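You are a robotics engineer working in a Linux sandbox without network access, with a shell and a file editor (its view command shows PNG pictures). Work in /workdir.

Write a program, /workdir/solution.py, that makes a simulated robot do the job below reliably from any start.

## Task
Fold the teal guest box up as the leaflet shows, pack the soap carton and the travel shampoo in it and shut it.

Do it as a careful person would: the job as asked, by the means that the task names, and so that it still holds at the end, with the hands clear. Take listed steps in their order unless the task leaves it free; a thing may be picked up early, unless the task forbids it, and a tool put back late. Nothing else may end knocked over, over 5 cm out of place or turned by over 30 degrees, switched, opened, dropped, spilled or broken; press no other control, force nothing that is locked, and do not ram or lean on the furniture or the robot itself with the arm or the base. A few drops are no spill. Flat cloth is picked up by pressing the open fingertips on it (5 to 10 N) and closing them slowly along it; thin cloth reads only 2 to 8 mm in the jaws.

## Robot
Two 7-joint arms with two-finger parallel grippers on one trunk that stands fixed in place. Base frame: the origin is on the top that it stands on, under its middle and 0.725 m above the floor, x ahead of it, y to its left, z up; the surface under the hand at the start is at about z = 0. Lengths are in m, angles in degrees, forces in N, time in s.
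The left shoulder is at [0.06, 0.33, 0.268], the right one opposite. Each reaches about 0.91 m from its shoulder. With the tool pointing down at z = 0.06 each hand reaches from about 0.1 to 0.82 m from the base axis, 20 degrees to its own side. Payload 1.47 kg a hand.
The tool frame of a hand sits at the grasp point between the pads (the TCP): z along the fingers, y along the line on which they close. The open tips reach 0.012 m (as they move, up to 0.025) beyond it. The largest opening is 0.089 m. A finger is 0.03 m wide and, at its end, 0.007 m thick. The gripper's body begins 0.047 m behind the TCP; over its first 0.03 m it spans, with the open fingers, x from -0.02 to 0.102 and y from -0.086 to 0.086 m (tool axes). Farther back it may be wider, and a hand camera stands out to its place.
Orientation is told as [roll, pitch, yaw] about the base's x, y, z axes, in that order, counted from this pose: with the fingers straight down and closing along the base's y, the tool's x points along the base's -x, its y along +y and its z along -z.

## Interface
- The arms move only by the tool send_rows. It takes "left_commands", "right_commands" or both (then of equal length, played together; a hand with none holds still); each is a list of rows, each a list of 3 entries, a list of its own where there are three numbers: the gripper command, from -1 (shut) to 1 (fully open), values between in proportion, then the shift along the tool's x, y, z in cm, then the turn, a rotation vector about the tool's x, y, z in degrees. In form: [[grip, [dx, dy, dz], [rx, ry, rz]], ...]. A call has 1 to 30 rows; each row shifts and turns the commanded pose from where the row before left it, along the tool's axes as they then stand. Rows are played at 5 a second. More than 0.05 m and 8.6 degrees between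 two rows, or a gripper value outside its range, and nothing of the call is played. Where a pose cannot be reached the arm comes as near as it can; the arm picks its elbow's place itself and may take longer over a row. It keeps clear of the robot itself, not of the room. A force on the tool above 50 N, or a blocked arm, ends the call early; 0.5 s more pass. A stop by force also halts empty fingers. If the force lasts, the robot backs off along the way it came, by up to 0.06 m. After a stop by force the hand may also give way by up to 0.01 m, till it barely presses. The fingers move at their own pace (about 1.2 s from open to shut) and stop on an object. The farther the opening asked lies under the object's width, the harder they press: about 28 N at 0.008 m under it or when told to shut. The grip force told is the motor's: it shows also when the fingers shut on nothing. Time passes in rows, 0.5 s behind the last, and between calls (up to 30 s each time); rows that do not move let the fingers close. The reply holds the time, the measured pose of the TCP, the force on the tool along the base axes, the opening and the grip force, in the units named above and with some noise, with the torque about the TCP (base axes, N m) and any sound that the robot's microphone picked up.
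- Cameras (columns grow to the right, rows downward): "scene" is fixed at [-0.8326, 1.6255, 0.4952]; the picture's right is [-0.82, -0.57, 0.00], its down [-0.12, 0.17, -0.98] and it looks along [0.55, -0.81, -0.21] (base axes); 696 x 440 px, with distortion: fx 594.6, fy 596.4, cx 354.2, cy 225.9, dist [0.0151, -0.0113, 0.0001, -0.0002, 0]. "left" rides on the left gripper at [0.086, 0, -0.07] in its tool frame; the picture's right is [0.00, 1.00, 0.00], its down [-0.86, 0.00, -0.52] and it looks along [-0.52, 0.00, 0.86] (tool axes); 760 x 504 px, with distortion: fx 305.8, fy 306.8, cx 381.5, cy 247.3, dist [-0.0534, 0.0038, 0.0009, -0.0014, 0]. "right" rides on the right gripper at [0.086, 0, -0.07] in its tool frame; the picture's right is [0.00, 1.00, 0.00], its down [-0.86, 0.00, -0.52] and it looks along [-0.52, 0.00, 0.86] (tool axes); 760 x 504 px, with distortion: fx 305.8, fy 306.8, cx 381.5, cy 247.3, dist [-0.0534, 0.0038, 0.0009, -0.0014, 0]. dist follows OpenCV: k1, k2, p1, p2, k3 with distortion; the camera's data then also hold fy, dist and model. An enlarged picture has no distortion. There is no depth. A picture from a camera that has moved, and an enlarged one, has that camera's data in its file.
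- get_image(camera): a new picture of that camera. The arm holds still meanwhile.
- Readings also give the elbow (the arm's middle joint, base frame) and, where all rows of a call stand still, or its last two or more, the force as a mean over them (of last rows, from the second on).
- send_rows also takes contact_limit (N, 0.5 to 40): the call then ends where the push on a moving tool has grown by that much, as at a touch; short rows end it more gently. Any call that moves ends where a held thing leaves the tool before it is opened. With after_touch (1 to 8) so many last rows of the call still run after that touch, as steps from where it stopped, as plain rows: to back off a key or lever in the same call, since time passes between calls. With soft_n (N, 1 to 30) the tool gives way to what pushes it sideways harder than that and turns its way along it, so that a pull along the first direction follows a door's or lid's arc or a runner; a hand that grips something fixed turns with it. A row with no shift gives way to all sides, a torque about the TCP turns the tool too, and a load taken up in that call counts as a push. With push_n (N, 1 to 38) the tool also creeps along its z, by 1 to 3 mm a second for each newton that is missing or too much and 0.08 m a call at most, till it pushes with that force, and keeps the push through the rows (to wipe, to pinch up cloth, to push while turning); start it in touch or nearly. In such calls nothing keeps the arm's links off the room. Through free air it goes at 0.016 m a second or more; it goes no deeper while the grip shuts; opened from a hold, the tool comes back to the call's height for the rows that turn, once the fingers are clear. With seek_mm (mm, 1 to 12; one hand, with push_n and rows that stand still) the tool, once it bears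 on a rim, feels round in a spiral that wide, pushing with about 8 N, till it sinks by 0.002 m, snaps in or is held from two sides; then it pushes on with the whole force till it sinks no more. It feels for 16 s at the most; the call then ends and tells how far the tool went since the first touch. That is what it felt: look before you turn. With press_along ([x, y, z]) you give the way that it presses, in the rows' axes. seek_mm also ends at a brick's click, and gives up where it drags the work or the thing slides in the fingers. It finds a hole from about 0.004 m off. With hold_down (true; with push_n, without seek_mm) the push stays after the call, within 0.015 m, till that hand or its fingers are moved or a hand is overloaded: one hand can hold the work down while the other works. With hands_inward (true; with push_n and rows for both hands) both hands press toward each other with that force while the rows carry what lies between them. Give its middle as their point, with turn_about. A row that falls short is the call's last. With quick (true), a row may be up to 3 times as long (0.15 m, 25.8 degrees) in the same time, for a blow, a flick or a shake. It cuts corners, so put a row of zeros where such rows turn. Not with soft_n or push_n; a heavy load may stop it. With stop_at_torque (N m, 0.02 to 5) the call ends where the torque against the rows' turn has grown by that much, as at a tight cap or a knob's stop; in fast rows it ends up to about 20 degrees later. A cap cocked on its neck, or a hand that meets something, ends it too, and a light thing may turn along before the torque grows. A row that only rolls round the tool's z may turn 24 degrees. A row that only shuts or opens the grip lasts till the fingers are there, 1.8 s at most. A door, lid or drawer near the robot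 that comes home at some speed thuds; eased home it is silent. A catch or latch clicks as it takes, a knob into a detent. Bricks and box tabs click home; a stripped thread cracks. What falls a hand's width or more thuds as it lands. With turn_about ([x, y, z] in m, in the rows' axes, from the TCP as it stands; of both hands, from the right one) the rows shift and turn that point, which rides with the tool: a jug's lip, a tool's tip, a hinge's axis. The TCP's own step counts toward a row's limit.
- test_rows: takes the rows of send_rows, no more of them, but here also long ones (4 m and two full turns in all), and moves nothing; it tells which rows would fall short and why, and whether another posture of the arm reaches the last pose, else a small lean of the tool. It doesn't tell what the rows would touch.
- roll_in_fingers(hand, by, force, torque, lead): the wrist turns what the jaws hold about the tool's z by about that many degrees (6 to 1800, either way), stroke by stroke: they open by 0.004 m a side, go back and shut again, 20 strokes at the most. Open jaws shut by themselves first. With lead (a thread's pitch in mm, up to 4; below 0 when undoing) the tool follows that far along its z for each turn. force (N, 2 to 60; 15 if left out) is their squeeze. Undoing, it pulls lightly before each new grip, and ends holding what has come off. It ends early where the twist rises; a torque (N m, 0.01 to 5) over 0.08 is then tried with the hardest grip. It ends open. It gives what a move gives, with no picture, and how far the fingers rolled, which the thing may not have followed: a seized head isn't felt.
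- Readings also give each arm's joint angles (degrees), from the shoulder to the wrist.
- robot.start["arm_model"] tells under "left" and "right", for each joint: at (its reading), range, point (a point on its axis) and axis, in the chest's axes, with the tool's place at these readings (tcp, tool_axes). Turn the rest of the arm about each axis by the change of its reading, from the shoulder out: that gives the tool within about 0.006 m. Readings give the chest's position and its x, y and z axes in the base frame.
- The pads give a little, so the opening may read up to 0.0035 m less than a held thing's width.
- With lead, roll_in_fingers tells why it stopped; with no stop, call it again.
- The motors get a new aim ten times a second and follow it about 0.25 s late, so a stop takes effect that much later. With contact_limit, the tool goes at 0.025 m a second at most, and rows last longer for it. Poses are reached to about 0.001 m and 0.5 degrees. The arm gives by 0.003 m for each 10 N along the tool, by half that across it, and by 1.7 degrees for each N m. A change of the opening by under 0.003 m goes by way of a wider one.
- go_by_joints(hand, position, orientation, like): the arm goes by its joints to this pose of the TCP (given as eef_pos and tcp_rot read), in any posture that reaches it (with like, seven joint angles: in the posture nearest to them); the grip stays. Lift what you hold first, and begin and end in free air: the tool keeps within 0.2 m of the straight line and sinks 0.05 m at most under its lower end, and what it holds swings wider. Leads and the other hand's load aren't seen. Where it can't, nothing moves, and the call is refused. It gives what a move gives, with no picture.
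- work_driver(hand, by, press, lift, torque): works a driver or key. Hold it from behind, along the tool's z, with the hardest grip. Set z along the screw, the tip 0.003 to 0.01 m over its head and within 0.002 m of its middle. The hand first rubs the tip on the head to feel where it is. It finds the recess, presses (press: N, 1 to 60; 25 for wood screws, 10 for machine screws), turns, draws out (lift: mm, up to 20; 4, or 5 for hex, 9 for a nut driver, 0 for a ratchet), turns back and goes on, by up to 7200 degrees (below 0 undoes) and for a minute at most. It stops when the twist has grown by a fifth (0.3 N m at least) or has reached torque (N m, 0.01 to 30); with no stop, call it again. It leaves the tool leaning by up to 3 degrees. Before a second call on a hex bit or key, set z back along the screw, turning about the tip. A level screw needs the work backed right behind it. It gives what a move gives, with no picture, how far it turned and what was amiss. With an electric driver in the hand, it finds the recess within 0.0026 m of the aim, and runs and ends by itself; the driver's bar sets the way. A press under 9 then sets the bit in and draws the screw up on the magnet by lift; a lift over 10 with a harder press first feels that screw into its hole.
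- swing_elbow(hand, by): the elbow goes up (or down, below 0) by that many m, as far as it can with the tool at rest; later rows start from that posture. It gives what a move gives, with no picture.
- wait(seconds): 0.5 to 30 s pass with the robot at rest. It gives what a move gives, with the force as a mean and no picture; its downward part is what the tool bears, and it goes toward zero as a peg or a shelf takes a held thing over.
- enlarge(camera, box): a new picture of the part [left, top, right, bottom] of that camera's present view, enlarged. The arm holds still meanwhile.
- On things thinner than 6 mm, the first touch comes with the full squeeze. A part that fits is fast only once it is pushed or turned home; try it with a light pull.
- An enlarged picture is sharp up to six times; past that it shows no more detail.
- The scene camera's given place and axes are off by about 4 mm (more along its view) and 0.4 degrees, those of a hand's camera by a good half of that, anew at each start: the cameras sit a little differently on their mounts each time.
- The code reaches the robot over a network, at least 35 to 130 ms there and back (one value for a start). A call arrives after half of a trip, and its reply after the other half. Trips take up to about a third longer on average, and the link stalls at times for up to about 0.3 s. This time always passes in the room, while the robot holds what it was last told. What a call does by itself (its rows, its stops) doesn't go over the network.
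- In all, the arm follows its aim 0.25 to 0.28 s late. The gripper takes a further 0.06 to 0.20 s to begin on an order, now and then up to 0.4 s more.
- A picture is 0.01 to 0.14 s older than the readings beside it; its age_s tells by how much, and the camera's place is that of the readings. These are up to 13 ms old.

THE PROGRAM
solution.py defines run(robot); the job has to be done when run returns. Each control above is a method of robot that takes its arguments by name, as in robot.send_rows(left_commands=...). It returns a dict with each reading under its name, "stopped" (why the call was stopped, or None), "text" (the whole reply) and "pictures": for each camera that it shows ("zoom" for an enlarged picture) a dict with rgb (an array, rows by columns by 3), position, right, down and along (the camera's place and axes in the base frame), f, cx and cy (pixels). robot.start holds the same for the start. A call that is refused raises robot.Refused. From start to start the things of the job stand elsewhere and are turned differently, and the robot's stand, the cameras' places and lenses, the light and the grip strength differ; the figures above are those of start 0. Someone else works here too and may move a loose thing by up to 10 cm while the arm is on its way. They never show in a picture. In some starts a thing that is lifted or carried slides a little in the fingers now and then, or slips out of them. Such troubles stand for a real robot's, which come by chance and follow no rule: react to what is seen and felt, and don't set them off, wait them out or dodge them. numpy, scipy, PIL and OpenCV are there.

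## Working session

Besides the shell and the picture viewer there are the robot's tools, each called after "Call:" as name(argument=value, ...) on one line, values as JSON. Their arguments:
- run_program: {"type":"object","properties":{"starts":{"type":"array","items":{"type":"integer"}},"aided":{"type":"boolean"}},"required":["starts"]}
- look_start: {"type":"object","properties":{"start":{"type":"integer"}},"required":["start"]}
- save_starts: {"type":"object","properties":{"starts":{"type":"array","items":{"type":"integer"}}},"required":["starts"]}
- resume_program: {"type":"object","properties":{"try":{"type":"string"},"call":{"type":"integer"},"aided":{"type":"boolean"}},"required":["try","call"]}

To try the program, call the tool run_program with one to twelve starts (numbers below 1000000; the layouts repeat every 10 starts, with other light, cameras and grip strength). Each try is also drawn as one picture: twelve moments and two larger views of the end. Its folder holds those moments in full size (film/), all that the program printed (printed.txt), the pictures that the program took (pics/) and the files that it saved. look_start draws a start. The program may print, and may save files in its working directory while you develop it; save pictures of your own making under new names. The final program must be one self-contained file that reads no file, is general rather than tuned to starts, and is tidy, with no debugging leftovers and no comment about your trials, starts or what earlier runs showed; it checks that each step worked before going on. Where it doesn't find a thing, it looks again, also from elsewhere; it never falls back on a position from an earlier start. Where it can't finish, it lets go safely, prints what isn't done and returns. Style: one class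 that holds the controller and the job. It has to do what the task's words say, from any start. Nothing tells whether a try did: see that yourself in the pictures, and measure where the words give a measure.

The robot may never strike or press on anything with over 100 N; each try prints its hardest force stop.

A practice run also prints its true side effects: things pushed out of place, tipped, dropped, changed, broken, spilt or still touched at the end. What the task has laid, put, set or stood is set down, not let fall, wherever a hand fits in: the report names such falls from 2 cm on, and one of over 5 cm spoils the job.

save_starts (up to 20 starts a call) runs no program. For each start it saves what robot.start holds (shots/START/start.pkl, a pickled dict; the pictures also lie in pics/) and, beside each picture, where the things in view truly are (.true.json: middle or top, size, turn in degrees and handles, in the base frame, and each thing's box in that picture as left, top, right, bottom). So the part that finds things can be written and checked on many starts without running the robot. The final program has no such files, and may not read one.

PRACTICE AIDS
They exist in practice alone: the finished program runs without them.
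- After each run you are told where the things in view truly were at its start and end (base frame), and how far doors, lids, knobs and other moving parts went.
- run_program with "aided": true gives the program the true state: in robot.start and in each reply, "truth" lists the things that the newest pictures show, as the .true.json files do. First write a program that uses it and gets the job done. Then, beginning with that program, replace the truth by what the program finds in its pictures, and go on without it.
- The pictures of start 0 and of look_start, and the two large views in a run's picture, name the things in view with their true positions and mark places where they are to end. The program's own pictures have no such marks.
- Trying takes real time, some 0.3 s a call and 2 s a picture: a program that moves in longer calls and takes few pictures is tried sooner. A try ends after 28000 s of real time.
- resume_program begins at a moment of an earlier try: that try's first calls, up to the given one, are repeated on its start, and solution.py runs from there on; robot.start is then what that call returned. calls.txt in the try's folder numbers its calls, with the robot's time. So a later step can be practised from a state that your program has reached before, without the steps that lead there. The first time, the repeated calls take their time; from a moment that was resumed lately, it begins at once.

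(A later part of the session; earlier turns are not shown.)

```bash
cd /workdir/dev; cat lg.sh; cat ang.py | head -40; W=230 ./lg.sh 037_start12 330 423 | cut -c1-230 | head -120
```

```text
#!/bin/bash
# lg.sh RUN FROM TO [grep -v pattern]; env J=1 keeps joints, P=1 keeps p
L=/workdir/runs/$1/log.txt
awk -v a=$2 -v b=$3 '{s=$0; if(s ~ /^ *[\[<][0-9]/){sub(/^ *[\[<]/,"",s); n=s+0} if(n>=a&&n<=b)print}' $L | if [ -z "$P" ]; then sed 's/p=\[[^]]*\] //'; else sed 's/ b=\[[^]]*\]//'; fi | if [ -z "$J" ]; then sed 's/ j=\[[^]]*\]//'; else cat; fi | sed 's/<once//; s/<repeat//; s/<set_up_walls//; s/^\[\([0-9]*\) [0-9]*s\]/\1/; s/  */ /g; s/, /,/g; s/\[ /[/g; s/ \]/]/g' | grep -v "${4:-ZZZ}" | cut -c1-${W:-170}
import sys,re
# ang.py RUN from-tag : side wall angles at each peek from the first peek with that tag
on=False;o=[]
for l in open(f'/workdir/runs/{sys.argv[1]}/log.txt'):
    t=re.search(r'<(\d+)> ([\w <]+): box',l)
    if 'click' in l and on: o.append('CLICK')
    if not t: continue
    on|=t[2].startswith(sys.argv[2])
    if on and len(sys.argv)>3 and t[2].startswith(sys.argv[3]): break
    d=dict(re.findall(r'([LR](?:IW|OW|WT))=(-?\d+)',l))
    if on: o.append(f'{t[1]}:{t[2][:5]} '+'|'.join('/'.join(d.get(s+k,'.') for k in('OW','WT','IW')) for s in 'LR'))
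print('  '.join(o))
330 travel<pick<pack_one l b=[433.7 82.5 81.1] e=[-0.4 0.4 1.3]/0 F=[0.3,0.0,0.6] w=68.4 
 <331> check_item<pick: box=[0.297,0.016,0.001] yaw=89.0 tilt=0 BW=84 FW=84 LBE=90 LFE=90 LIW=94 LOW=90 LWT=85 L=-39 RIW=98 ROW=90 RWT=81
332 pick<pack_one l b=[438.9 123.4 10.9] e=[-1.5 1.4 0.4]/0 F=[0.4,0.3,0.6] w=68.4 
333 set_gap<pick<pack_one l b=[438.3 122.4 10.9] e=[-0.6 0.9 0.4]/0 F=[-0.1,-0.9,-0.2] w=42.1 
334 pick<pack_one l b=[435.3 103. 55.] e=[-1.1 -0.1 -0.1]/0 F=[0.2,-0.8,-0.2] w=42.1 
335 rise<travel<set_down l b=[435.2 102. 60.3] e=[-0.1 -0.2 0.3]/0 F=[-0.8,0.7,-0.6] w=42.1 
336 travel<set_down<put_aside l b=[328.4 14.1 61.1] e=[-0.9 -0.4 1.1]/0 F=[0.2,-0.6,-0.1] w=42.1 
 <337> held: box=[0.297,0.016,0.001] yaw=89.0 tilt=0 BW=84 FW=84 LBE=90 LFE=90 LIW=94 LOW=90 LWT=85 L=-39 RIW=98 ROW=90 RWT=81
338 touch_down<set_down<put_aside l b=[329. 13.9 11.] e=[-0.7 0.2 4.5]/0 F=[0.9,-0.9,-0.4] w=42.1 row 11 (left hand): touch
339 set_gap<set_down<put_aside l b=[329.1 13.5 11.1] e=[-0.3 0.3 0.1]/0 F=[0.9,-0.1,0.0] w=47.4 
340 rise<set_down<put_aside l b=[329.7 13.8 99.8] e=[-0.5 0.9 -0.2]/0 F=[-0.9,0.0,0.3] w=47.5 
 <341> set_down: box=[0.297,0.016,0.001] yaw=89.0 tilt=0 BW=84 FW=84 LBE=90 LFE=90 LIW=94 LOW=90 LWT=85 L=-39 RIW=98 ROW=90 RWT=81
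 <test left [0.289 0.326 0.091] every row is in reach
 <test left [0.289 0.326 0.011] every row is in reach
 <way shampoo ('left',1,0) 0.01
 <pick shampoo left 1 0
344 travel<pick<pack_one l b=[309.6 13.8 90.4] e=[-0.4 -0.2 -0.6]/0 F=[0.5,-0.5,-0.5] w=68.3 
 <345> check_item<pick: box=[0.297,0.016,0.001] yaw=89.0 tilt=0 BW=84 FW=84 LBE=90 LFE=90 LIW=94 LOW=90 LWT=85 L=-39 RIW=98 ROW=90 RWT=81
346 pick<pack_one l b=[309.8 14.9 10.9] e=[-1.5 -0. -0.1]/0 F=[0.5,0.0,-0.3] w=68.3 
347 set_gap<pick<pack_one l b=[309.4 14. 11.4] e=[-0.6 -0.4 0.4]/0 F=[0.1,0.2,-0.2] w=41.7 
348 pick<pack_one l b=[310.6 14.8 61.] e=[-1.3 0.8 -0.]/0 F=[0.5,0.5,-0.4] w=41.7 
 <route right [0.028,0.028,0.009,0.03,0.003]
349 by_joints<travel<park r b=[-108. 2.5 116.3] e=[-0. 0.1 -0.3]/0 F=[0.0,0.1,0.1] w=57.6 
350 by_joints<travel<park r b=[-188.2 2.3 123.2] e=[0.1 -1.2 -0.1]/0 F=[0.3,0.4,-0.1] w=57.6 
351 by_joints<travel<park r b=[-265.9 2.8 120.2] e=[-0.4 0.1 0.2]/0 F=[-0.1,0.1,0.2] w=57.6 
352 rise<travel<set_down l b=[310.4 14.1 90.8] e=[-0.7 0.6 0.8]/0 F=[0.2,-0.5,-0.6] w=41.7 
353 travel<set_down<pack_one l b=[33.9 3. 88.2] e=[-1.5 -0. -1.8]/0 F=[0.0,0.1,-1.5] w=41.7 
 <354> held: box=[0.297,0.016,0.001] yaw=89.0 tilt=0 BW=84 FW=84 LIW=94 LOW=90 LWT=85 L=-39 RBE=90 RFE=90 RIW=98 ROW=90 RWT=81
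355 touch_down<set_down<pack_one l b=[34.6 2.5 12.1] e=[-1. 0.6 3.2]/0 F=[0.4,-0.1,1.6] w=41.7 row 17 (left hand): touch
356 set_gap<set_down<pack_one l b=[33.4 2.3 12.3] e=[-0.8 -0.6 0.3]/0 F=[-0.1,-0.9,0.1] w=48.4 
357 rise<set_down<pack_one l b=[33.6 1.9 101.7] e=[-0.4 -0.4 1.7]/0 F=[-0.9,-1.0,-0.3] w=48.4 
358 by_joints<true_up<rise l b=[34. 1. 100.3] e=[0.5 0. 0.3]/0 F=[0.1,0.2,-0.3] w=48.4 
 <359> set_down: box=[0.297,0.016,0.001] yaw=89.0 tilt=0 BW=84 FW=84 LIW=94 LOW=90 LWT=85 L=-39 RBE=90 RFE=90 RIW=98 ROW=90 RWT=81
 <359> DONE pack the soap and the shampoo
360 rise<travel<overview l b=[33.1 2.6 249.6] e=[-1.2 -0.8 -0.4]/0 F=[-0.9,0.2,1.1] w=48.4 
361 travel<overview<crease_lid_flaps l b=[-2.5 -13.2 249.7] e=[0.1 -2.8 -0.3]/0 F=[-0.8,1.0,-0.4] w=88.3 
 <362> overview<crease_lid_flaps: box=[0.297,0.016,0.001] yaw=89.0 tilt=0 BW=84 FW=84 LBE=90 LFE=90 LIW=94 LOW=90 LWT=85 L=-39 RWT=81
363 by_joints<true_up<rise l b=[0.5 -13.2 249.7] e=[0.2 0.3 -0.3]/0 F=[-0.2,-0.7,-0.6] w=88.3 
 <route left [0.001]
364 by_joints<travel<take_lid l b=[45.6 152.9 188.] e=[0.1 0.6 0.1]/0 F=[0.8,1.0,0.0] w=88.3 
365 travel<take_lid<crease_lid_flaps l b=[46.3 152. 138.] e=[1. 1.3 0.1]/0 F=[-0.7,-0.5,0.2] w=88.3 
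366 take_lid<crease_lid_flaps l b=[56.5 38.9 198.9] e=[0.9 -0.6 -0.3]/0 F=[0.0,-0.3,0.2] w=19.5 
367 set_gap<grip_card<take_lid l b=[57.1 39.1 199.4] e=[0.7 0.1 0.2]/0 F=[-0.4,0.0,0.2] w=2.0 
368 rise<travel<sweep_wing r b=[-264.6 2.5 181.1] e=[-0.2 1.5 1.1]/0 F=[0.3,-0.5,-0.4] w=57.6 
369 by_joints<true_up<rise r b=[-265.9 2.6 179.8] e=[-0.2 0.2 -0.2]/0 F=[0.0,-0.7,0.1] w=57.6 
370 travel<sweep_wing r b=[-106.5 73.1 137.9] e=[-0.6 1.6 1.1]/0 F=[-0.1,-0.3,-0.3] w=0.0 
371 sweep_wing r b=[-57.1 28.2 129.8] e=[0.9 0.1 0.6]/0 F=[3.1,-0.2,-1.2] w=0.0 
 <372> swept: box=[0.299,0.015,0.001] yaw=88.0 tilt=0 BW=84 FW=84 LBE=90 LFE=90 LIW=94 LLWg=163 LOW=90 LWT=85 L=15 RWT=81 TF=2
373 sweep_wing r b=[-141.3 21.9 128.2] e=[-0. 1.2 0.3]/0 F=[-0.4,-0.1,0.0] w=0.0 
374 rise<sweep_wing r b=[-141.5 21.5 179.7] e=[0.4 1. -0.3]/0 F=[0.6,0.1,0.2] w=0.0 
 <375> sweep_wing: box=[0.299,0.015,0.001] yaw=89.0 tilt=0 LBE=90 LFE=90 LIW=94 LLWg=85 LOW=90 LWT=85 L=15 RBE=90 RIW=98 RWT=81
376 rise<travel<pinch r b=[-142.9 22.5 257.6] e=[1.4 -1.4 -0.4]/0 F=[-0.1,-0.3,-0.5] w=0.0 
377 by_joints<true_up<rise r b=[-141.1 23.6 258.4] e=[0.3 0.4 0.4]/0 F=[0.4,-0.3,-0.5] w=0.0 
378 travel<pinch<crease_lid_flaps r b=[-63.8 29.1 256.6] e=[0.2 -1.6 -1.4]/0 F=[-1.0,-0.8,-0.1] w=34.6 
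 <379> check_box<pinch: box=[0.299,0.015,0.001] yaw=89.0 tilt=0 BW=84 FW=84 LLWg=85 LWT=85 L=15 RBE=90 RFE=90 RIW=98 ROW=90 RWT=81
380 pinch<crease_lid_flaps r b=[-58.6 40.6 198.] e=[-0.9 -1.6 -1.1]/0 F=[-0.2,-0.2,-1.1] w=34.6 
381 set_gap<grip_card<pinch r b=[-58.7 40.6 199.1] e=[-0.9 -1.7 -0.1]/0 F=[-1.1,-1.0,-0.1] w=2.4 
382 set_gap<let_go<crease_lid_flaps l b=[57.7 41.4 199.1] e=[0.4 -0.2 -0.]/0 F=[-0.4,0.1,0.0] w=34.9 
383 let_go<crease_lid_flaps l b=[68.1 31.9 256.9] e=[-0.4 -0.3 -0.4]/0 F=[-0.6,0.7,0.8] w=34.9 
384 travel<sweep_wing l b=[107.3 74.4 137.2] e=[-0.6 -0.5 0.3]/0 F=[-0.9,0.0,0.8] w=0.2 
385 sweep_wing l b=[57.2 28.3 129.7] e=[1.6 -0.1 -0.1]/0 F=[3.7,1.9,-0.4] w=0.2 
 <386> swept: box=[0.301,0.017,0.001] yaw=90.0 tilt=0 BW=84 FW=84 LLWg=85 LWT=85 L=14 RBE=90 RFE=90 RIW=98 RLWg=162 ROW=90 RWT=81 TF=2
387 sweep_wing l b=[141.4 22.6 127.8] e=[0.1 -1.1 -0.8]/0 F=[0.2,-0.2,0.0] w=0.2 
388 rise<sweep_wing l b=[140.8 23.8 180.] e=[-1.1 -1.7 0.]/0 F=[0.4,0.1,0.5] w=0.2 
389 by_joints<true_up<rise l b=[142.9 22.7 180.1] e=[0.1 0.4 0.1]/0 F=[-0.2,1.5,-0.3] w=0.2 
 <390> sweep_wing: box=[0.302,0.016,0.001] yaw=89.0 tilt=0 LBE=90 LIW=94 LLWg=85 LWT=85 L=14 RBE=90 RFE=90 RIW=98 RLWg=85 ROW=90 RWT=81 TF=2
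391 crease_lid_flaps r b=[-58.1 134.9 157.8] e=[0.5 -0.1 0.4]/0 F=[0.1,0.7,0.8] w=2.1 
 <392> tuck: box=[0.226,0.018,0.053] yaw=89.0 tilt=63 FW=84 LBE=90 LFE=90 LIW=94 LLWg=88 LOW=90 LWT=85 L=72 RFE=90 RIW=97 ROW=90 TF=35
393 crease_lid_flaps r b=[-57.2 127.5 180.4] e=[0.1 -0.2 1.4]/0 F=[-0.7,0.7,2.1] w=2.1 
394 set_gap<let_go<crease_lid_flaps r b=[-56.6 127.7 179.3] e=[-0. 0.4 0.2]/0 F=[-0.9,-0.9,0.0] w=49.8 
395 let_go<crease_lid_flaps r b=[-62.6 118. 239.1] e=[0.2 -0.4 1.]/0 F=[-0.3,-0.8,1.0] w=49.8 
396 travel<park<make_room r b=[-266.6 7.6 120.2] e=[-0.2 -0.5 0.2]/0 F=[-0.7,-0.2,0.2] w=49.8 
397 rise<travel<overview l b=[140.1 26.1 249.8] e=[-0.4 -1.4 -0.2]/0 F=[0.0,-0.6,-0.3] w=0.2 
398 travel<overview<crease_lid_flaps l b=[-0.9 -8.8 250.1] e=[0.8 -1. 0.1]/0 F=[0.7,0.0,-0.9] w=89.0 
 <399> overview<crease_lid_flaps: box=[0.26,0.019,0.001] yaw=89.0 tilt=0 FW=84 LBE=90 LFE=90 LIW=94 LLWg=85 LOW=90 LWT=85 L=16 RFE=90 RLWg=84 RWT=82 TF=10
 <399> DONE crease the lid's flaps
400 rise<travel<shut_lid r b=[-267.7 -34.5 139.] e=[-0.2 0.7 -1.]/0 F=[0.1,0.5,0.4] w=49.8 
401 travel<shut_lid r b=[-268.7 -35. 139.2] e=[0.3 -0.3 -0.8]/0 F=[0.3,0.3,-0.2] w=0.0 
 <route right [0.001]
402 by_joints<travel<shut_lid r b=[-169.9 -109.8 140.5] e=[-0.2 0.1 0.5]/0 F=[0.2,0.1,0.4] w=0.0 
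403 travel<shut_lid l b=[48.6 101.1 151.1] e=[-0.8 -1.4 -0.3]/0 F=[-0.2,0.2,-0.5] w=0.0 
404 shut_lid l b=[50.3 0.5 110.3] e=[0.2 0.3 -0.7]/0 F=[-0.2,-1.0,0.6] w=0.0 
 <405> shut_lid: box=[0.26,0.019,0.001] yaw=89.0 tilt=0 BW=85 FW=84 LLWg=88 LWT=85 L=63 RBE=90 RFE=90 RIW=96 RLWg=88 ROW=90 RWT=83 TF=10
406 travel<shut_lid r b=[-42.7 -109.4 137.1] e=[0.9 1. 0.8]/0 F=[-0.9,0.0,-0.2] w=0.0 
407 shut_lid r b=[-43.8 -60.3 64.] e=[0. -0.1 0.3]/0 F=[-0.4,0.6,0.6] w=0.0 
 <408> bent: box=[0.232,0.033,0.001] yaw=71.0 tilt=0 FW=84 LFE=90 LLWg=88 LWT=86 L=67 RBE=90 RFE=90 RIW=96 RLWg=88 ROW=90 RWT=83 TF=11
409 shut_lid l b=[49. -9.3 93.8] e=[-0.1 -1. 0.2]/0 F=[-0.9,0.4,0.5] w=0.0 
 <410> entered: box=[0.229,0.041,0.001] yaw=65.0 tilt=0 BW=86 FW=84 LFE=90 LLWg=88 L=76 RBE=90 RFE=90 RIW=96 RLWg=88 ROW=90 RWT=83 TF=-4
411 shut_lid r b=[-43.8 -80.7 74.] e=[0.4 -0.1 0.3]/0 F=[0.4,0.6,-0.7] w=0.0 
412 rise<shut_lid r b=[-43. -80.4 102.3] e=[0.1 0.7 2.3]/0 F=[0.1,-0.6,-0.2] w=0.0 
413 by_joints<true_up<rise r b=[-43.7 -79.6 100.2] e=[-0.7 0.1 0.2]/0 F=[0.7,-0.3,0.2] w=0.0 
414 shut_lid l b=[49.6 -15.4 60.7] e=[-0.5 -0.4 4.3]/0 F=[-1.2,1.9,3.7] w=0.0 row 9 (left hand): touch
 <415> pressed: box=[0.229,0.041,0.001] yaw=65.0 tilt=0 BW=87 FW=84 LLWg=89 LWT=86 L=93 RBE=90 RFE=90 RIW=96 RLWg=89 ROW=90 RWT=83 TF=-2
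416 rise<shut_lid l b=[50.5 -14.2 98.6] e=[-1.2 0.9 -1.4]/0 F=[0.1,-0.1,0.0] w=0.0 
417 by_joints<true_up<rise l b=[49.6 -15.1 100.2] e=[-0.3 0. 0.2]/0 F=[0.1,0.3,0.3] w=0.0 
418 shut_lid r b=[-170.3 -109.3 140.1] e=[-0.7 -0.3 0.1]/0 F=[0.4,0.1,0.0] w=0.0 
 <route right [0.001]
419 by_joints<travel<park r b=[-269. -34.8 120.] e=[0.1 -0.5 0.]/0 F=[0.1,-1.0,0.1] w=0.0 
420 rise<travel<overview l b=[52.2 -15.2 250.1] e=[-0.2 2.6 0.1]/0 F=[-0.6,-0.2,0.5] w=0.0 
421 by_joints<true_up<rise l b=[49.9 -15.7 250.] e=[0.3 0.3 -0.]/0 F=[0.2,-0.5,0.5] w=0.0 
422 travel<overview<shut_lid l b=[0. -48.7 248.3] e=[-1.3 -0.8 -1.7]/0 F=[-0.1,0.9,-0.6] w=59.2 
 <423> overview<shut_lid: box=[0.229,0.041,0.001] yaw=65.0 tilt=0 FW=84 LFE=90 LLWg=88 LOW=90 LWT=86 L=53 RFE=90 RIW=96 RLWg=88 ROW=90 RWT=83 TF=-2
 <423> DONE shut the lid
```

```bash
cd /workdir/dev; for s in 12 2 7 17 1 4 6 9; do echo "== $s"; python3 ang.py 037_start$s raised set_down | sed 's/  /\n/g' | tr '\n' ' ' | cut -c1-1500; echo; done
```

```text
== 12
216:raise 75/-2/21|48/2/38 218:slid 71/./36|39/./54 220:clamp 84/6/2|36/3/50 222:bent 69/30/5|13/./72 224:bent 31/74/6|14/./78 226:bent 6/95/5|././104 229:creas 25/49/17|15/./52 230:creas 25/49/17|15/./52 233:check ./49/17|15/./52 239:check 25/48/17|15/./52 250:outer 25/48/17|86/64/19 252:closi 25/48/17|90/64/23 254:closi 25/48/17|91/73/45 256:closi 25/48/17|90/78/86 258:closi 25/48/17|90/80/90 260:closi 25/48/17|90/80/90 262:nearl 25/48/17|90/77/95 264:shut 25/48/17|90/77/95 266:opene 25/48/17|90/77/104 268:holdi 25/48/17|90/77/103 277:outer 88/58/17|90/78/102 279:closi 89/62/28|90/78/102 281:closi 90/79/38|90/78/102 283:closi 90/88/55|90/78/102 286:nearl 90/92/74|90/77/103 288:shut 90/73/104|90/77/103 290:opene 90/83/96|90/77/103 292:holdi 90/84/96|90/77/103 297:set_u 90/85/94|90/80/99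 305:check ./85/94|90/80/99 318:held 90/85/94|90/80/99 

== 2
211:raise 71/-2/23|52/./. 213:slid 44/7/58|44/./. 215:clamp 47/7/48|48/./. 217:bent 29/9/65|29/./. 219:bent 12/11/78|12/./. 221:bent ././104|././. 224:creas 20/./52|15/./52 225:creas 20/./52|15/./52 228:check ././52|15/./52 234:check 19/./52|15/./52 246:outer 19/./52|86/64/16 248:closi 19/./52|90/65/24 250:closi 19/./52|91/70/47 252:closi 19/./52|90/80/90 254:closi 19/./52|91/80/91 256:closi 19/./52|90/80/91 258:nearl 19/./52|90/73/104 260:shut 19/./52|90/85/96 262:opene 19/./52|90/86/94 264:holdi 19/./52|90/87/93 CLICK 273:outer 27/25/107|90/88/93 275:closi 26/25/110|90/88/93 277:closi 22/26/116|90/88/93 279:closi 16/13/65|90/88/93 281:closi 16/13/65|90/88/93 283:closi 16/13/65|90/88/93 285:nearl 16/13/65|90/88/93 287:shut 16/13/65|90/88/93 289:opene 16/13/65|90/88/93 291:low p 16/13/65|90/88/93 293:opene 16/13/65|90/88/93 297:pulle 16/13/65|90/88/93 299:opene 16/13/65|90/88/93 

== 7
209:raise 41/3/42|81/./17 211:slid 39/3/47|72/./34 213:clamp 36/3/50|81/./10 215:bent 16/6/69|67/./16 217:bent 14/8/77|30/./13 219:bent ./4/101|6/./19 222:creas 12/./50|25/41/22 223:creas 12/./50|25/41/22 227:check 12/./50|25/41/22 233:check ././50|25/41/23 245:outer 12/./50|86/-5/25 247:closi 12/./50|84/-4/25 249:closi 12/./50|87/./27 251:closi 12/./50|90/-15/31 253:closi 12/./50|91/-140/154 256:nearl 12/./50|90/-124/131 258:shut 12/./50|90/-137/142 260:opene 12/./50|83/-100/121 262:low p 12/./50|90/-124/128 264:opene 12/./50|84/-100/122 268:pulle 12/./50|90/-119/132 270:opene 12/./50|84/-90/118 

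== 17
195:raise 32/4/47|87/-4/13 197:slid 30/5/52|79/./30 199:clamp 33/4/50|85/5/3 201:bent 21/7/64|61/35/5 203:bent 15/10/76|30/74/3 205:bent ./5/101|5/93/8 208:creas 11/./50|26/47/16 209:creas 11/./50|26/47/16 213:check 11/./50|26/47/16 219:check ././50|26/47/16 230:outer 11/./50|86/3/15 232:closi 11/./50|86/5/16 234:closi 11/./50|88/2/23 236:closi 11/./50|91/-6/23 239:nearl 11/./50|91/-2/24 241:shut 11/./50|91/./20 243:opene 11/./50|85/9/20 245:low p 11/./50|90/./15 247:opene 11/./50|84/9/19 251:pulle 11/./50|93/-4/3 253:opene 11/./50|83/7/16 

== 1
255:raise 69/./24|54/./33 257:slid 70/./36|37/6/61 259:clamp 83/4/5|37/3/50 261:bent 62/32/10|19/6/68 263:bent 29/72/8|12/9/79 265:bent 5/88/14|././105 268:creas 26/44/18|16/./53 269:creas 26/44/18|16/./53 272:check ./44/18|16/./53 277:check 26/44/18|15/./53 289:outer 26/44/18|87/./-7 291:closi 26/44/18|88/./. 293:closi 26/44/18|89/./15 295:closi 26/44/18|91/-2/10 298:nearl 26/44/18|90/./5 300:shut 26/44/18|91/6/-9 302:opene 26/44/18|84/2/13 304:low p 26/44/18|90/11/-15 306:opene 26/44/18|84/2/6 310:pulle 26/44/18|90/./4 312:opene 26/44/18|83/3/19 

== 4
271:raise 73/-2/22|50/./35 273:slid 50/7/54|44/7/58 275:clamp 70/./23|46/4/44 277:bent 49/12/37|29/6/61 279:bent 24/41/38|14/9/78 281:bent 5/71/31|./3/103 284:creas 25/35/32|15/./52 285:creas 25/35/32|15/./52 289:check ./35/32|15/./52 295:check 25/35/32|15/./52 306:outer 25/35/32|86/./-6 308:closi 25/35/32|86/./-5 310:closi 25/35/32|89/./9 312:closi 24/35/32|90/./3 315:nearl 24/35/32|91/74/-85 317:shut 24/35/32|91/72/-86 319:opene 24/35/32|91/75/-86 321:low p 24/35/32|91/67/-80 323:opene 24/35/32|90/72/-82 327:pulle 24/35/32|90/71/-76 329:opene 24/35/32|90/78/-81 

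== 6
252:raise 76/-2/20|48/2/36 254:slid 69/./37|41/5/53 256:clamp 78/7/7|42/3/46 258:bent 62/32/10|22/6/64 260:bent 29/71/8|14/9/77 262:bent 5/92/9|./4/102 265:creas 24/47/17|15/./51 266:creas 24/47/17|15/./51 270:check 24/47/17|././51 276:check 24/47/17|././51 287:outer 87/4/15|14/./51 289:closi 87/7/17|14/./51 291:closi 87/8/23|14/./51 293:closi 90/-6/30|14/./51 296:nearl 90/4/18|14/./51 298:shut 90/./16|14/./51 300:opene 84/9/19|14/./51 302:low p 90/-2/15|14/./51 304:opene 84/9/18|14/./51 308:pulle 90/./10|14/./51 310:opene 80/10/16|14/./51 

== 9
280:raise 72/-2/22|51/./35 282:slid 68/./37|44/4/51 284:clamp 76/11/3|46/2/43 286:bent 54/42/.|32/5/58 288:bent 26/77/-3|17/9/74 290:bent 7/96/2|./10/94 293:creas 26/49/13|16/./48 294:creas 26/49/13|16/./48 297:check ./49/13|16/./48 303:check 26/49/13|16/./48 315:outer 26/49/13|22/6/127 317:closi 26/49/13|17/6/131 319:closi 26/49/13|14/7/136 321:closi 26/49/13|9/7/146 323:closi 26/49/13|9/8/156 325:closi 26/49/13|4/19/156 327:nearl 26/49/13|4/20/156 329:shut 26/49/13|7/20/156 331:opene 26/49/13|./19/156 333:low p 26/49/13|8/19/156 335:opene 26/49/13|./18/156 339:pulle 26/49/13|9/21/156 341:opene 26/49/13|./19/156 
```

```bash
cd /workdir; cat runs/037_start*/log.txt | grep -o "w=[0-9.]* .*" | sed 's/^w=[0-9.]* //; s/CROWD[0-9]*=[0-9.]* //; s/j=\[[^]]*\]//; s/row [0-9]*//; s/[0-9.]* N/N/' | sort | uniq -c | sort -rn | head -20; grep -h -B1 -A1 "left the\|leaves" runs/037_start*/log.txt | cut -c1-220 | head -20; cat dev/fake.py
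```

```text
   2757  
    114 tilt=0
     72   (right hand): touch
     71   (left hand): touch
     23   (left hand): the force on the tool passed its limit at N 
     13   (right hand): the force on the tool passed its limit at N 
      6 tilt=0 FW=82 LFE=-30 RFE=-30
      5 tilt=0 FW=83 LFE=-32 RFE=-32
      5 tilt=0 BW=84 FW=84 LBE=90 LFE=90 LIW=94 LOW=90 LWT=85 L=-39 RIW=98 ROW=90 RWT=81
      4 tilt=0 LFE=87 RBE=85
      4 tilt=0 LFE=86 RBE=85
      4 tilt=0 FW=84 LFE=-34 RFE=-34
      4 tilt=0 FW=83 LFE=-33 RFE=-33
      4 tilt=0 FW=83 LFE=-30 RFE=-30
      4 tilt=0 FW=82 LFE=87 RFE=87
      4 tilt=0 FW=82 LFE=-31 RFE=87
      4 tilt=0 FW=82 LFE=-27 RFE=-27
      4 tilt=0 FW=82 LFE=-24 RFE=-24
      4 tilt=0 FW=81 LFE=-21 RFE=-21
      4 tilt=0 FW=81 LFE=-10 RFE=-10
   <283> closing: box=[0.294, 0.015, 0.001] yaw=87.0 tilt=0 BW=88 FW=84 LBE=90 LFE=90 LIW=55 LOW=90 LWT=88 RBE=90 RFE=90 RIW=102 ROW=90 RWT=78
[284 480s] roll_side<set_up_walls r p=[ 0.289 -0.067  0.024] b=[-83.5   0.8  23.7] e=[-0.8 -0.5  1.7]/0 F=[1.0, -0.1, -0.1] w=20.1 j=[-10  -3  60 154   5  28  47] row 3 (right hand): the held thing left the tool
[285 481s] roll_side<set_up_walls r p=[ 0.292 -0.068  0.018] b=[-84.6  -2.1  18.5] e=[2.2 3.6 6.5]/0 F=[-5.1, -1.7, 17.9] w=16.7 j=[-11  -1  60 154   2  26  48] 
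--
[294 493s] let_go<set_up_walls r p=[ 0.289 -0.07   0.073] b=[-87.6   0.9  72.5] e=[-0.9  1.   0.5]/0 F=[0.4, -0.4, -0.2] w=30.4 j=[ -3 -17  53 152  22  40  33] 
[295 499s] set_gap<let_go<set_up_walls l p=[0.294 0.106 0.02 ] b=[89.1 -1.4 19.9] e=[ 1.4 -2.   7.9]/1 F=[-1.0, 0.1, 4.5] w=35.1 j=[ 18  -6  27 159   7  26  37] row 4 (left hand): the held thing left the tool
[296 500s] let_go<set_up_walls l p=[0.292 0.107 0.077] b=[90.   0.9 77. ] e=[-2.2  0.4 -2.9]/0 F=[-0.2, -0.9, -0.2] w=31.0 j=[ 20 -18  25 157  13  40  33] 
--
[248 385s] set_gap<lock_trials<roll_side l p=[0.293 0.091 0.054] b=[90.2 -3.9 54.5] e=[-0.6  1.9 -1. ]/0 F=[0.9, 5.8, 1.3] w=6.7 j=[ -9 -19  60 155  23  36  31] 
[249 387s] lock_trials<roll_side<set_up_walls l p=[0.294 0.091 0.049] b=[90.2 -4.4 49.5] e=[-0.1  1.9  6. ]/0 F=[0.8, 1.5, 0.1] w=6.5 j=[-10 -17  61 155  22  35  32] row 6 (left hand): the held thing left the tool
   <250> pulled: box=[0.293, 0.002, 0.001] yaw=89.0 tilt=0 BW=88 LBE=93 LFE=88 LIW=52 LOW=12 RBE=94 RFE=91 RIW=11 ROW=90
--
[306 488s] set_gap<lock_trials<roll_side r p=[ 0.29  -0.116  0.056] b=[-90.   -4.8  56.2] e=[-0.5 -1.8 -1.6]/1 F=[1.2, -5.3, 0.5] w=3.5 j=[ 17 -16  29 160  10  34  37] 
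[307 490s] lock_trials<roll_side<set_up_walls r p=[ 0.291 -0.115  0.054] b=[-89.1  -5.3  53.8] e=[ 0.1 -0.9  8. ]/1 F=[0.4, -0.6, 0.0] w=6.1 j=[ 17 -16  29 160  10  34  38] row 4 (right hand): the held thing left the too
   <308> pulled: box=[0.292, -0.026, 0.001] yaw=90.0 tilt=0 BW=88 LBE=90 LFE=90 LIW=10 LOW=90 RBE=92 RFE=86 RIW=51 ROW=14
"""Kinematic stand-in: runs solution.py on predictions only; reports crowding, hand clearance."""
import pickle,sys,types,os,json,glob,time,numpy as np
from scipy.spatial.transform import Rotation as Rot
def truth(start):
    seen={}
    for f in glob.glob(f'/workdir/shots/{start}/pics/*.true.json'):
        d=json.load(open(f))
        for t in d.get('things',d): seen[t['name']]=t
    seen.setdefault('travel shampoo',dict(centre=[0.084,-0.207,0.011],yaw=169.))
    return seen
# hand outline boxes in tool frame from the shut tip: (x0,x1,y,z0,z1)
def hand_points(pose,m):
    g=pose.gap/2; t=m.tcp_of(pose); P=[]
    for x0,x1,y,z0,z1 in ((-15,15,1000*g+12,-17,20),(-15,15,52+760*g,-52,-37),(-21,21,50,-90,-52),(-37,37,45,-150,-90),(75,110,25,-102,-62),(-58,-35,22,-122,-75),(-43,43,43,-290,-150)):
        for x in np.linspace(x0,x1,4):
            for yy in np.linspace(-y,y,6):
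                for z in np.linspace(z0,z1,3 if z1-z0<70 else 7):
                    k=min(1,y/np.hypot(x,yy)) if z1<=-90 and x0==-x1 else 1; P.append((x*k,yy*k,z))
    return t+np.array(P)/1000@pose.axes.T
class Fake:
    Refused=type('Refused',(Exception,),{})
    def __init__(s,start,m):
        s.start=pickle.load(open(f'/workdir/shots/{start}/start.pkl','rb')); s.m=m; s.t=0; s.k=None; s.notes={}
        s.k=m.Job(s); s.q={h:s.k.joints(h) for h in m.HANDS}; s.p={h:s.k.measured(h) for h in m.HANDS}; s.w={h:s.p[h].gap for h in m.HANDS}
    def where(s):
        f=sys._getframe(); n=[]
        while f:
            if f.f_code.co_filename=='solution.py' and f.f_code.co_name not in('play','move','g','run','once','repeat','<lambda>','crease_till_it_stays','by_joints'): n.append(f.f_code.co_name)
            f=f.f_back
        return '<'.join(n[:3])
    def note(s,k,v):
        k=(s.where(),k); s.notes[k]=max(s.notes.get(k,-9),v)
    def check(s,h):
        c=s.k.crowding(h,s.q[h])
        if c.max()>0.008: s.note(f'{h[0]} crowd{c.argmax()}',c.max())
        e=np.linalg.norm(s.k.chain(h,s.q[h])[0]-s.m.tcp_of(s.p[h]))
        if e>0.004: s.note(f'{h[0]} miss',e)
        if np.linalg.norm(s.p['left'].tip-s.p['right'].tip)<0.3:
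            from scipy.spatial import cKDTree
            d=cKDTree(hand_points(s.p['left'],s.m)).query(hand_points(s.p['right'],s.m))[0].min()
            if d<0.016: s.note('hands -dist',-d)
    def reply(s,stopped=None):
        r=dict(s.start); r['stopped']=stopped; r['text']=''; r['clock']=s.t
        for h in s.m.HANDS:
            r[h+'_eef_pos']=s.m.tcp_of(s.p[h]); r[h+'_tcp_rot']=Rot.from_matrix(s.p[h].axes@s.m.tool(-s.m.X).T).as_euler('xyz',degrees=True)
            w=s.p[h].gap; r[h+'_gripper_width']=0.002 if w<0.001 else w+0.008 if w in(0.042,0.032) or abs(w-0.042)<1e-6 or abs(w-0.032)<1e-6 else w
            r[h+'_joint angles']=s.q[h]; r[h+'_ft_force']=np.zeros(3)
        if 'press_against' in s.where():
            f=sys._getframe()
            while f.f_code.co_name!='press_against': f=f.f_back
            if f.f_locals['gone']>0.006: r[f.f_locals['hand']+'_ft_force']=-7*f.f_locals['direction']
        return r
    def send_rows(s,**kw):
        n=max(len(kw.get(h+'_commands',[])) for h in s.m.HANDS); assert 1<=n<=30
        for i in range(n):
            for h in s.m.HANDS:
                if h+'_commands' in kw:
                    g,d,r=kw[h+'_commands'][i]; assert np.linalg.norm(d)<=5 and np.linalg.norm(r)<=8.6,(d,r,s.where())
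                    p=s.p[h]; tcp=s.m.tcp_of(p)+p.axes@np.array(d)/100; ax=p.axes@Rot.from_rotvec(r,degrees=True).as_matrix(); gap=(g+1)/2*s.m.OPEN
                    s.p[h]=s.m.Pose(tcp+ax[:,2]*s.m.finger_length(gap),ax,gap); s.q[h]=s.k.solve(h,s.q[h],s.p[h],3); s.check(h)
        s.t+=0.2*n+0.65; return s.reply()
    def swing_elbow(s,hand,by):
        s.q[hand]=s.k.best_posture(hand,[s.p[hand],s.m.lifted(s.p[hand],0.1)])[1]; s.t+=2; return s.reply()
    def test_rows(s,**kw): return {'text':'ok'}
    def go_by_joints(s,hand,position,orientation,like):
        ax=Rot.from_euler('xyz',orientation,degrees=True).as_matrix()@s.m.tool(-s.m.X); gap=s.p[hand].gap; z0=s.p[hand].tip[2]
        goal=s.m.Pose(np.array(position)+ax[:,2]*s.m.finger_length(gap),ax,gap); q1=s.k.solve(hand,np.array(like),goal,6); q0=s.q[hand]
        for a in np.linspace(0,1,8)[1:]:
            s.q[hand]=q0+a*(q1-q0); t,f,_,_=s.k.chain(hand,s.q[hand]); s.p[hand]=s.m.Pose(t+f[:,2]*s.m.finger_length(gap),f,gap); s.check(hand)
            dip=min(z0,goal.tip[2])-s.p[hand].tip[2]
            if dip>0.012: s.note(hand[0]+' dip',dip)
        s.p[hand]=goal; s.t+=1+np.abs(q1-q0).max()/50; return s.reply()
def go(start):
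    m=types.ModuleType('sol'); exec(compile(open('/workdir/solution.py').read(),'solution.py','exec'),m.__dict__); m.FAKE=True
    m.Job.peek=lambda *a:None; m.Job.look=lambda *a:None; m.Job.rim_plan=(62,-1,int(os.environ.get("TILT",15))); m.Job.lock_gap=0.005; m.Job.variants=[(int(os.environ.get("ZA",40)),86.5,12)]; m.Job.true_folds=lambda s:{k:90 for k in s.folds}
    os.makedirs(f'/tmp/fake{start}',exist_ok=True); os.chdir(f'/tmp/fake{start}'); open('log.txt','w')
    r=Fake(start,m); j=m.Job(r); T=truth(start); j.set_frame(T['teal guest box']['centre'],T['teal guest box']['yaw'])
    j.items={k:(np.array(T[n]['centre']),T[n]['yaw']) for k,n in(('soap','soap carton'),('shampoo','travel shampoo'))}
    if hasattr(j,'survey_poses'): j.survey=lambda:None
    out=[]
    for what,f in j.steps():
        t0=time.process_time()
        try: f()
        except m.GiveUp as e: print('GIVEUP',what,e); break
        out.append(f'{r.t:.0f}')
    print(f'== {start} t=',' '.join(out),'calls',j.robot.n)
    print('  ',' '.join(l.strip() for l in open('log.txt') if '<carry' in l[:12] or '<pick' in l[:12]), 'drags',sum('touch_down<drag' in l for l in open('log.txt')))
    for (w,k),v in r.notes.items():
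        if abs(v)>float(os.environ.get('TH',0.012)) or 'hands' in k: print('    ',w,k,f'{v:.3f}')
if __name__=='__main__':
    for a in sys.argv[1:]: go(int(a))
```

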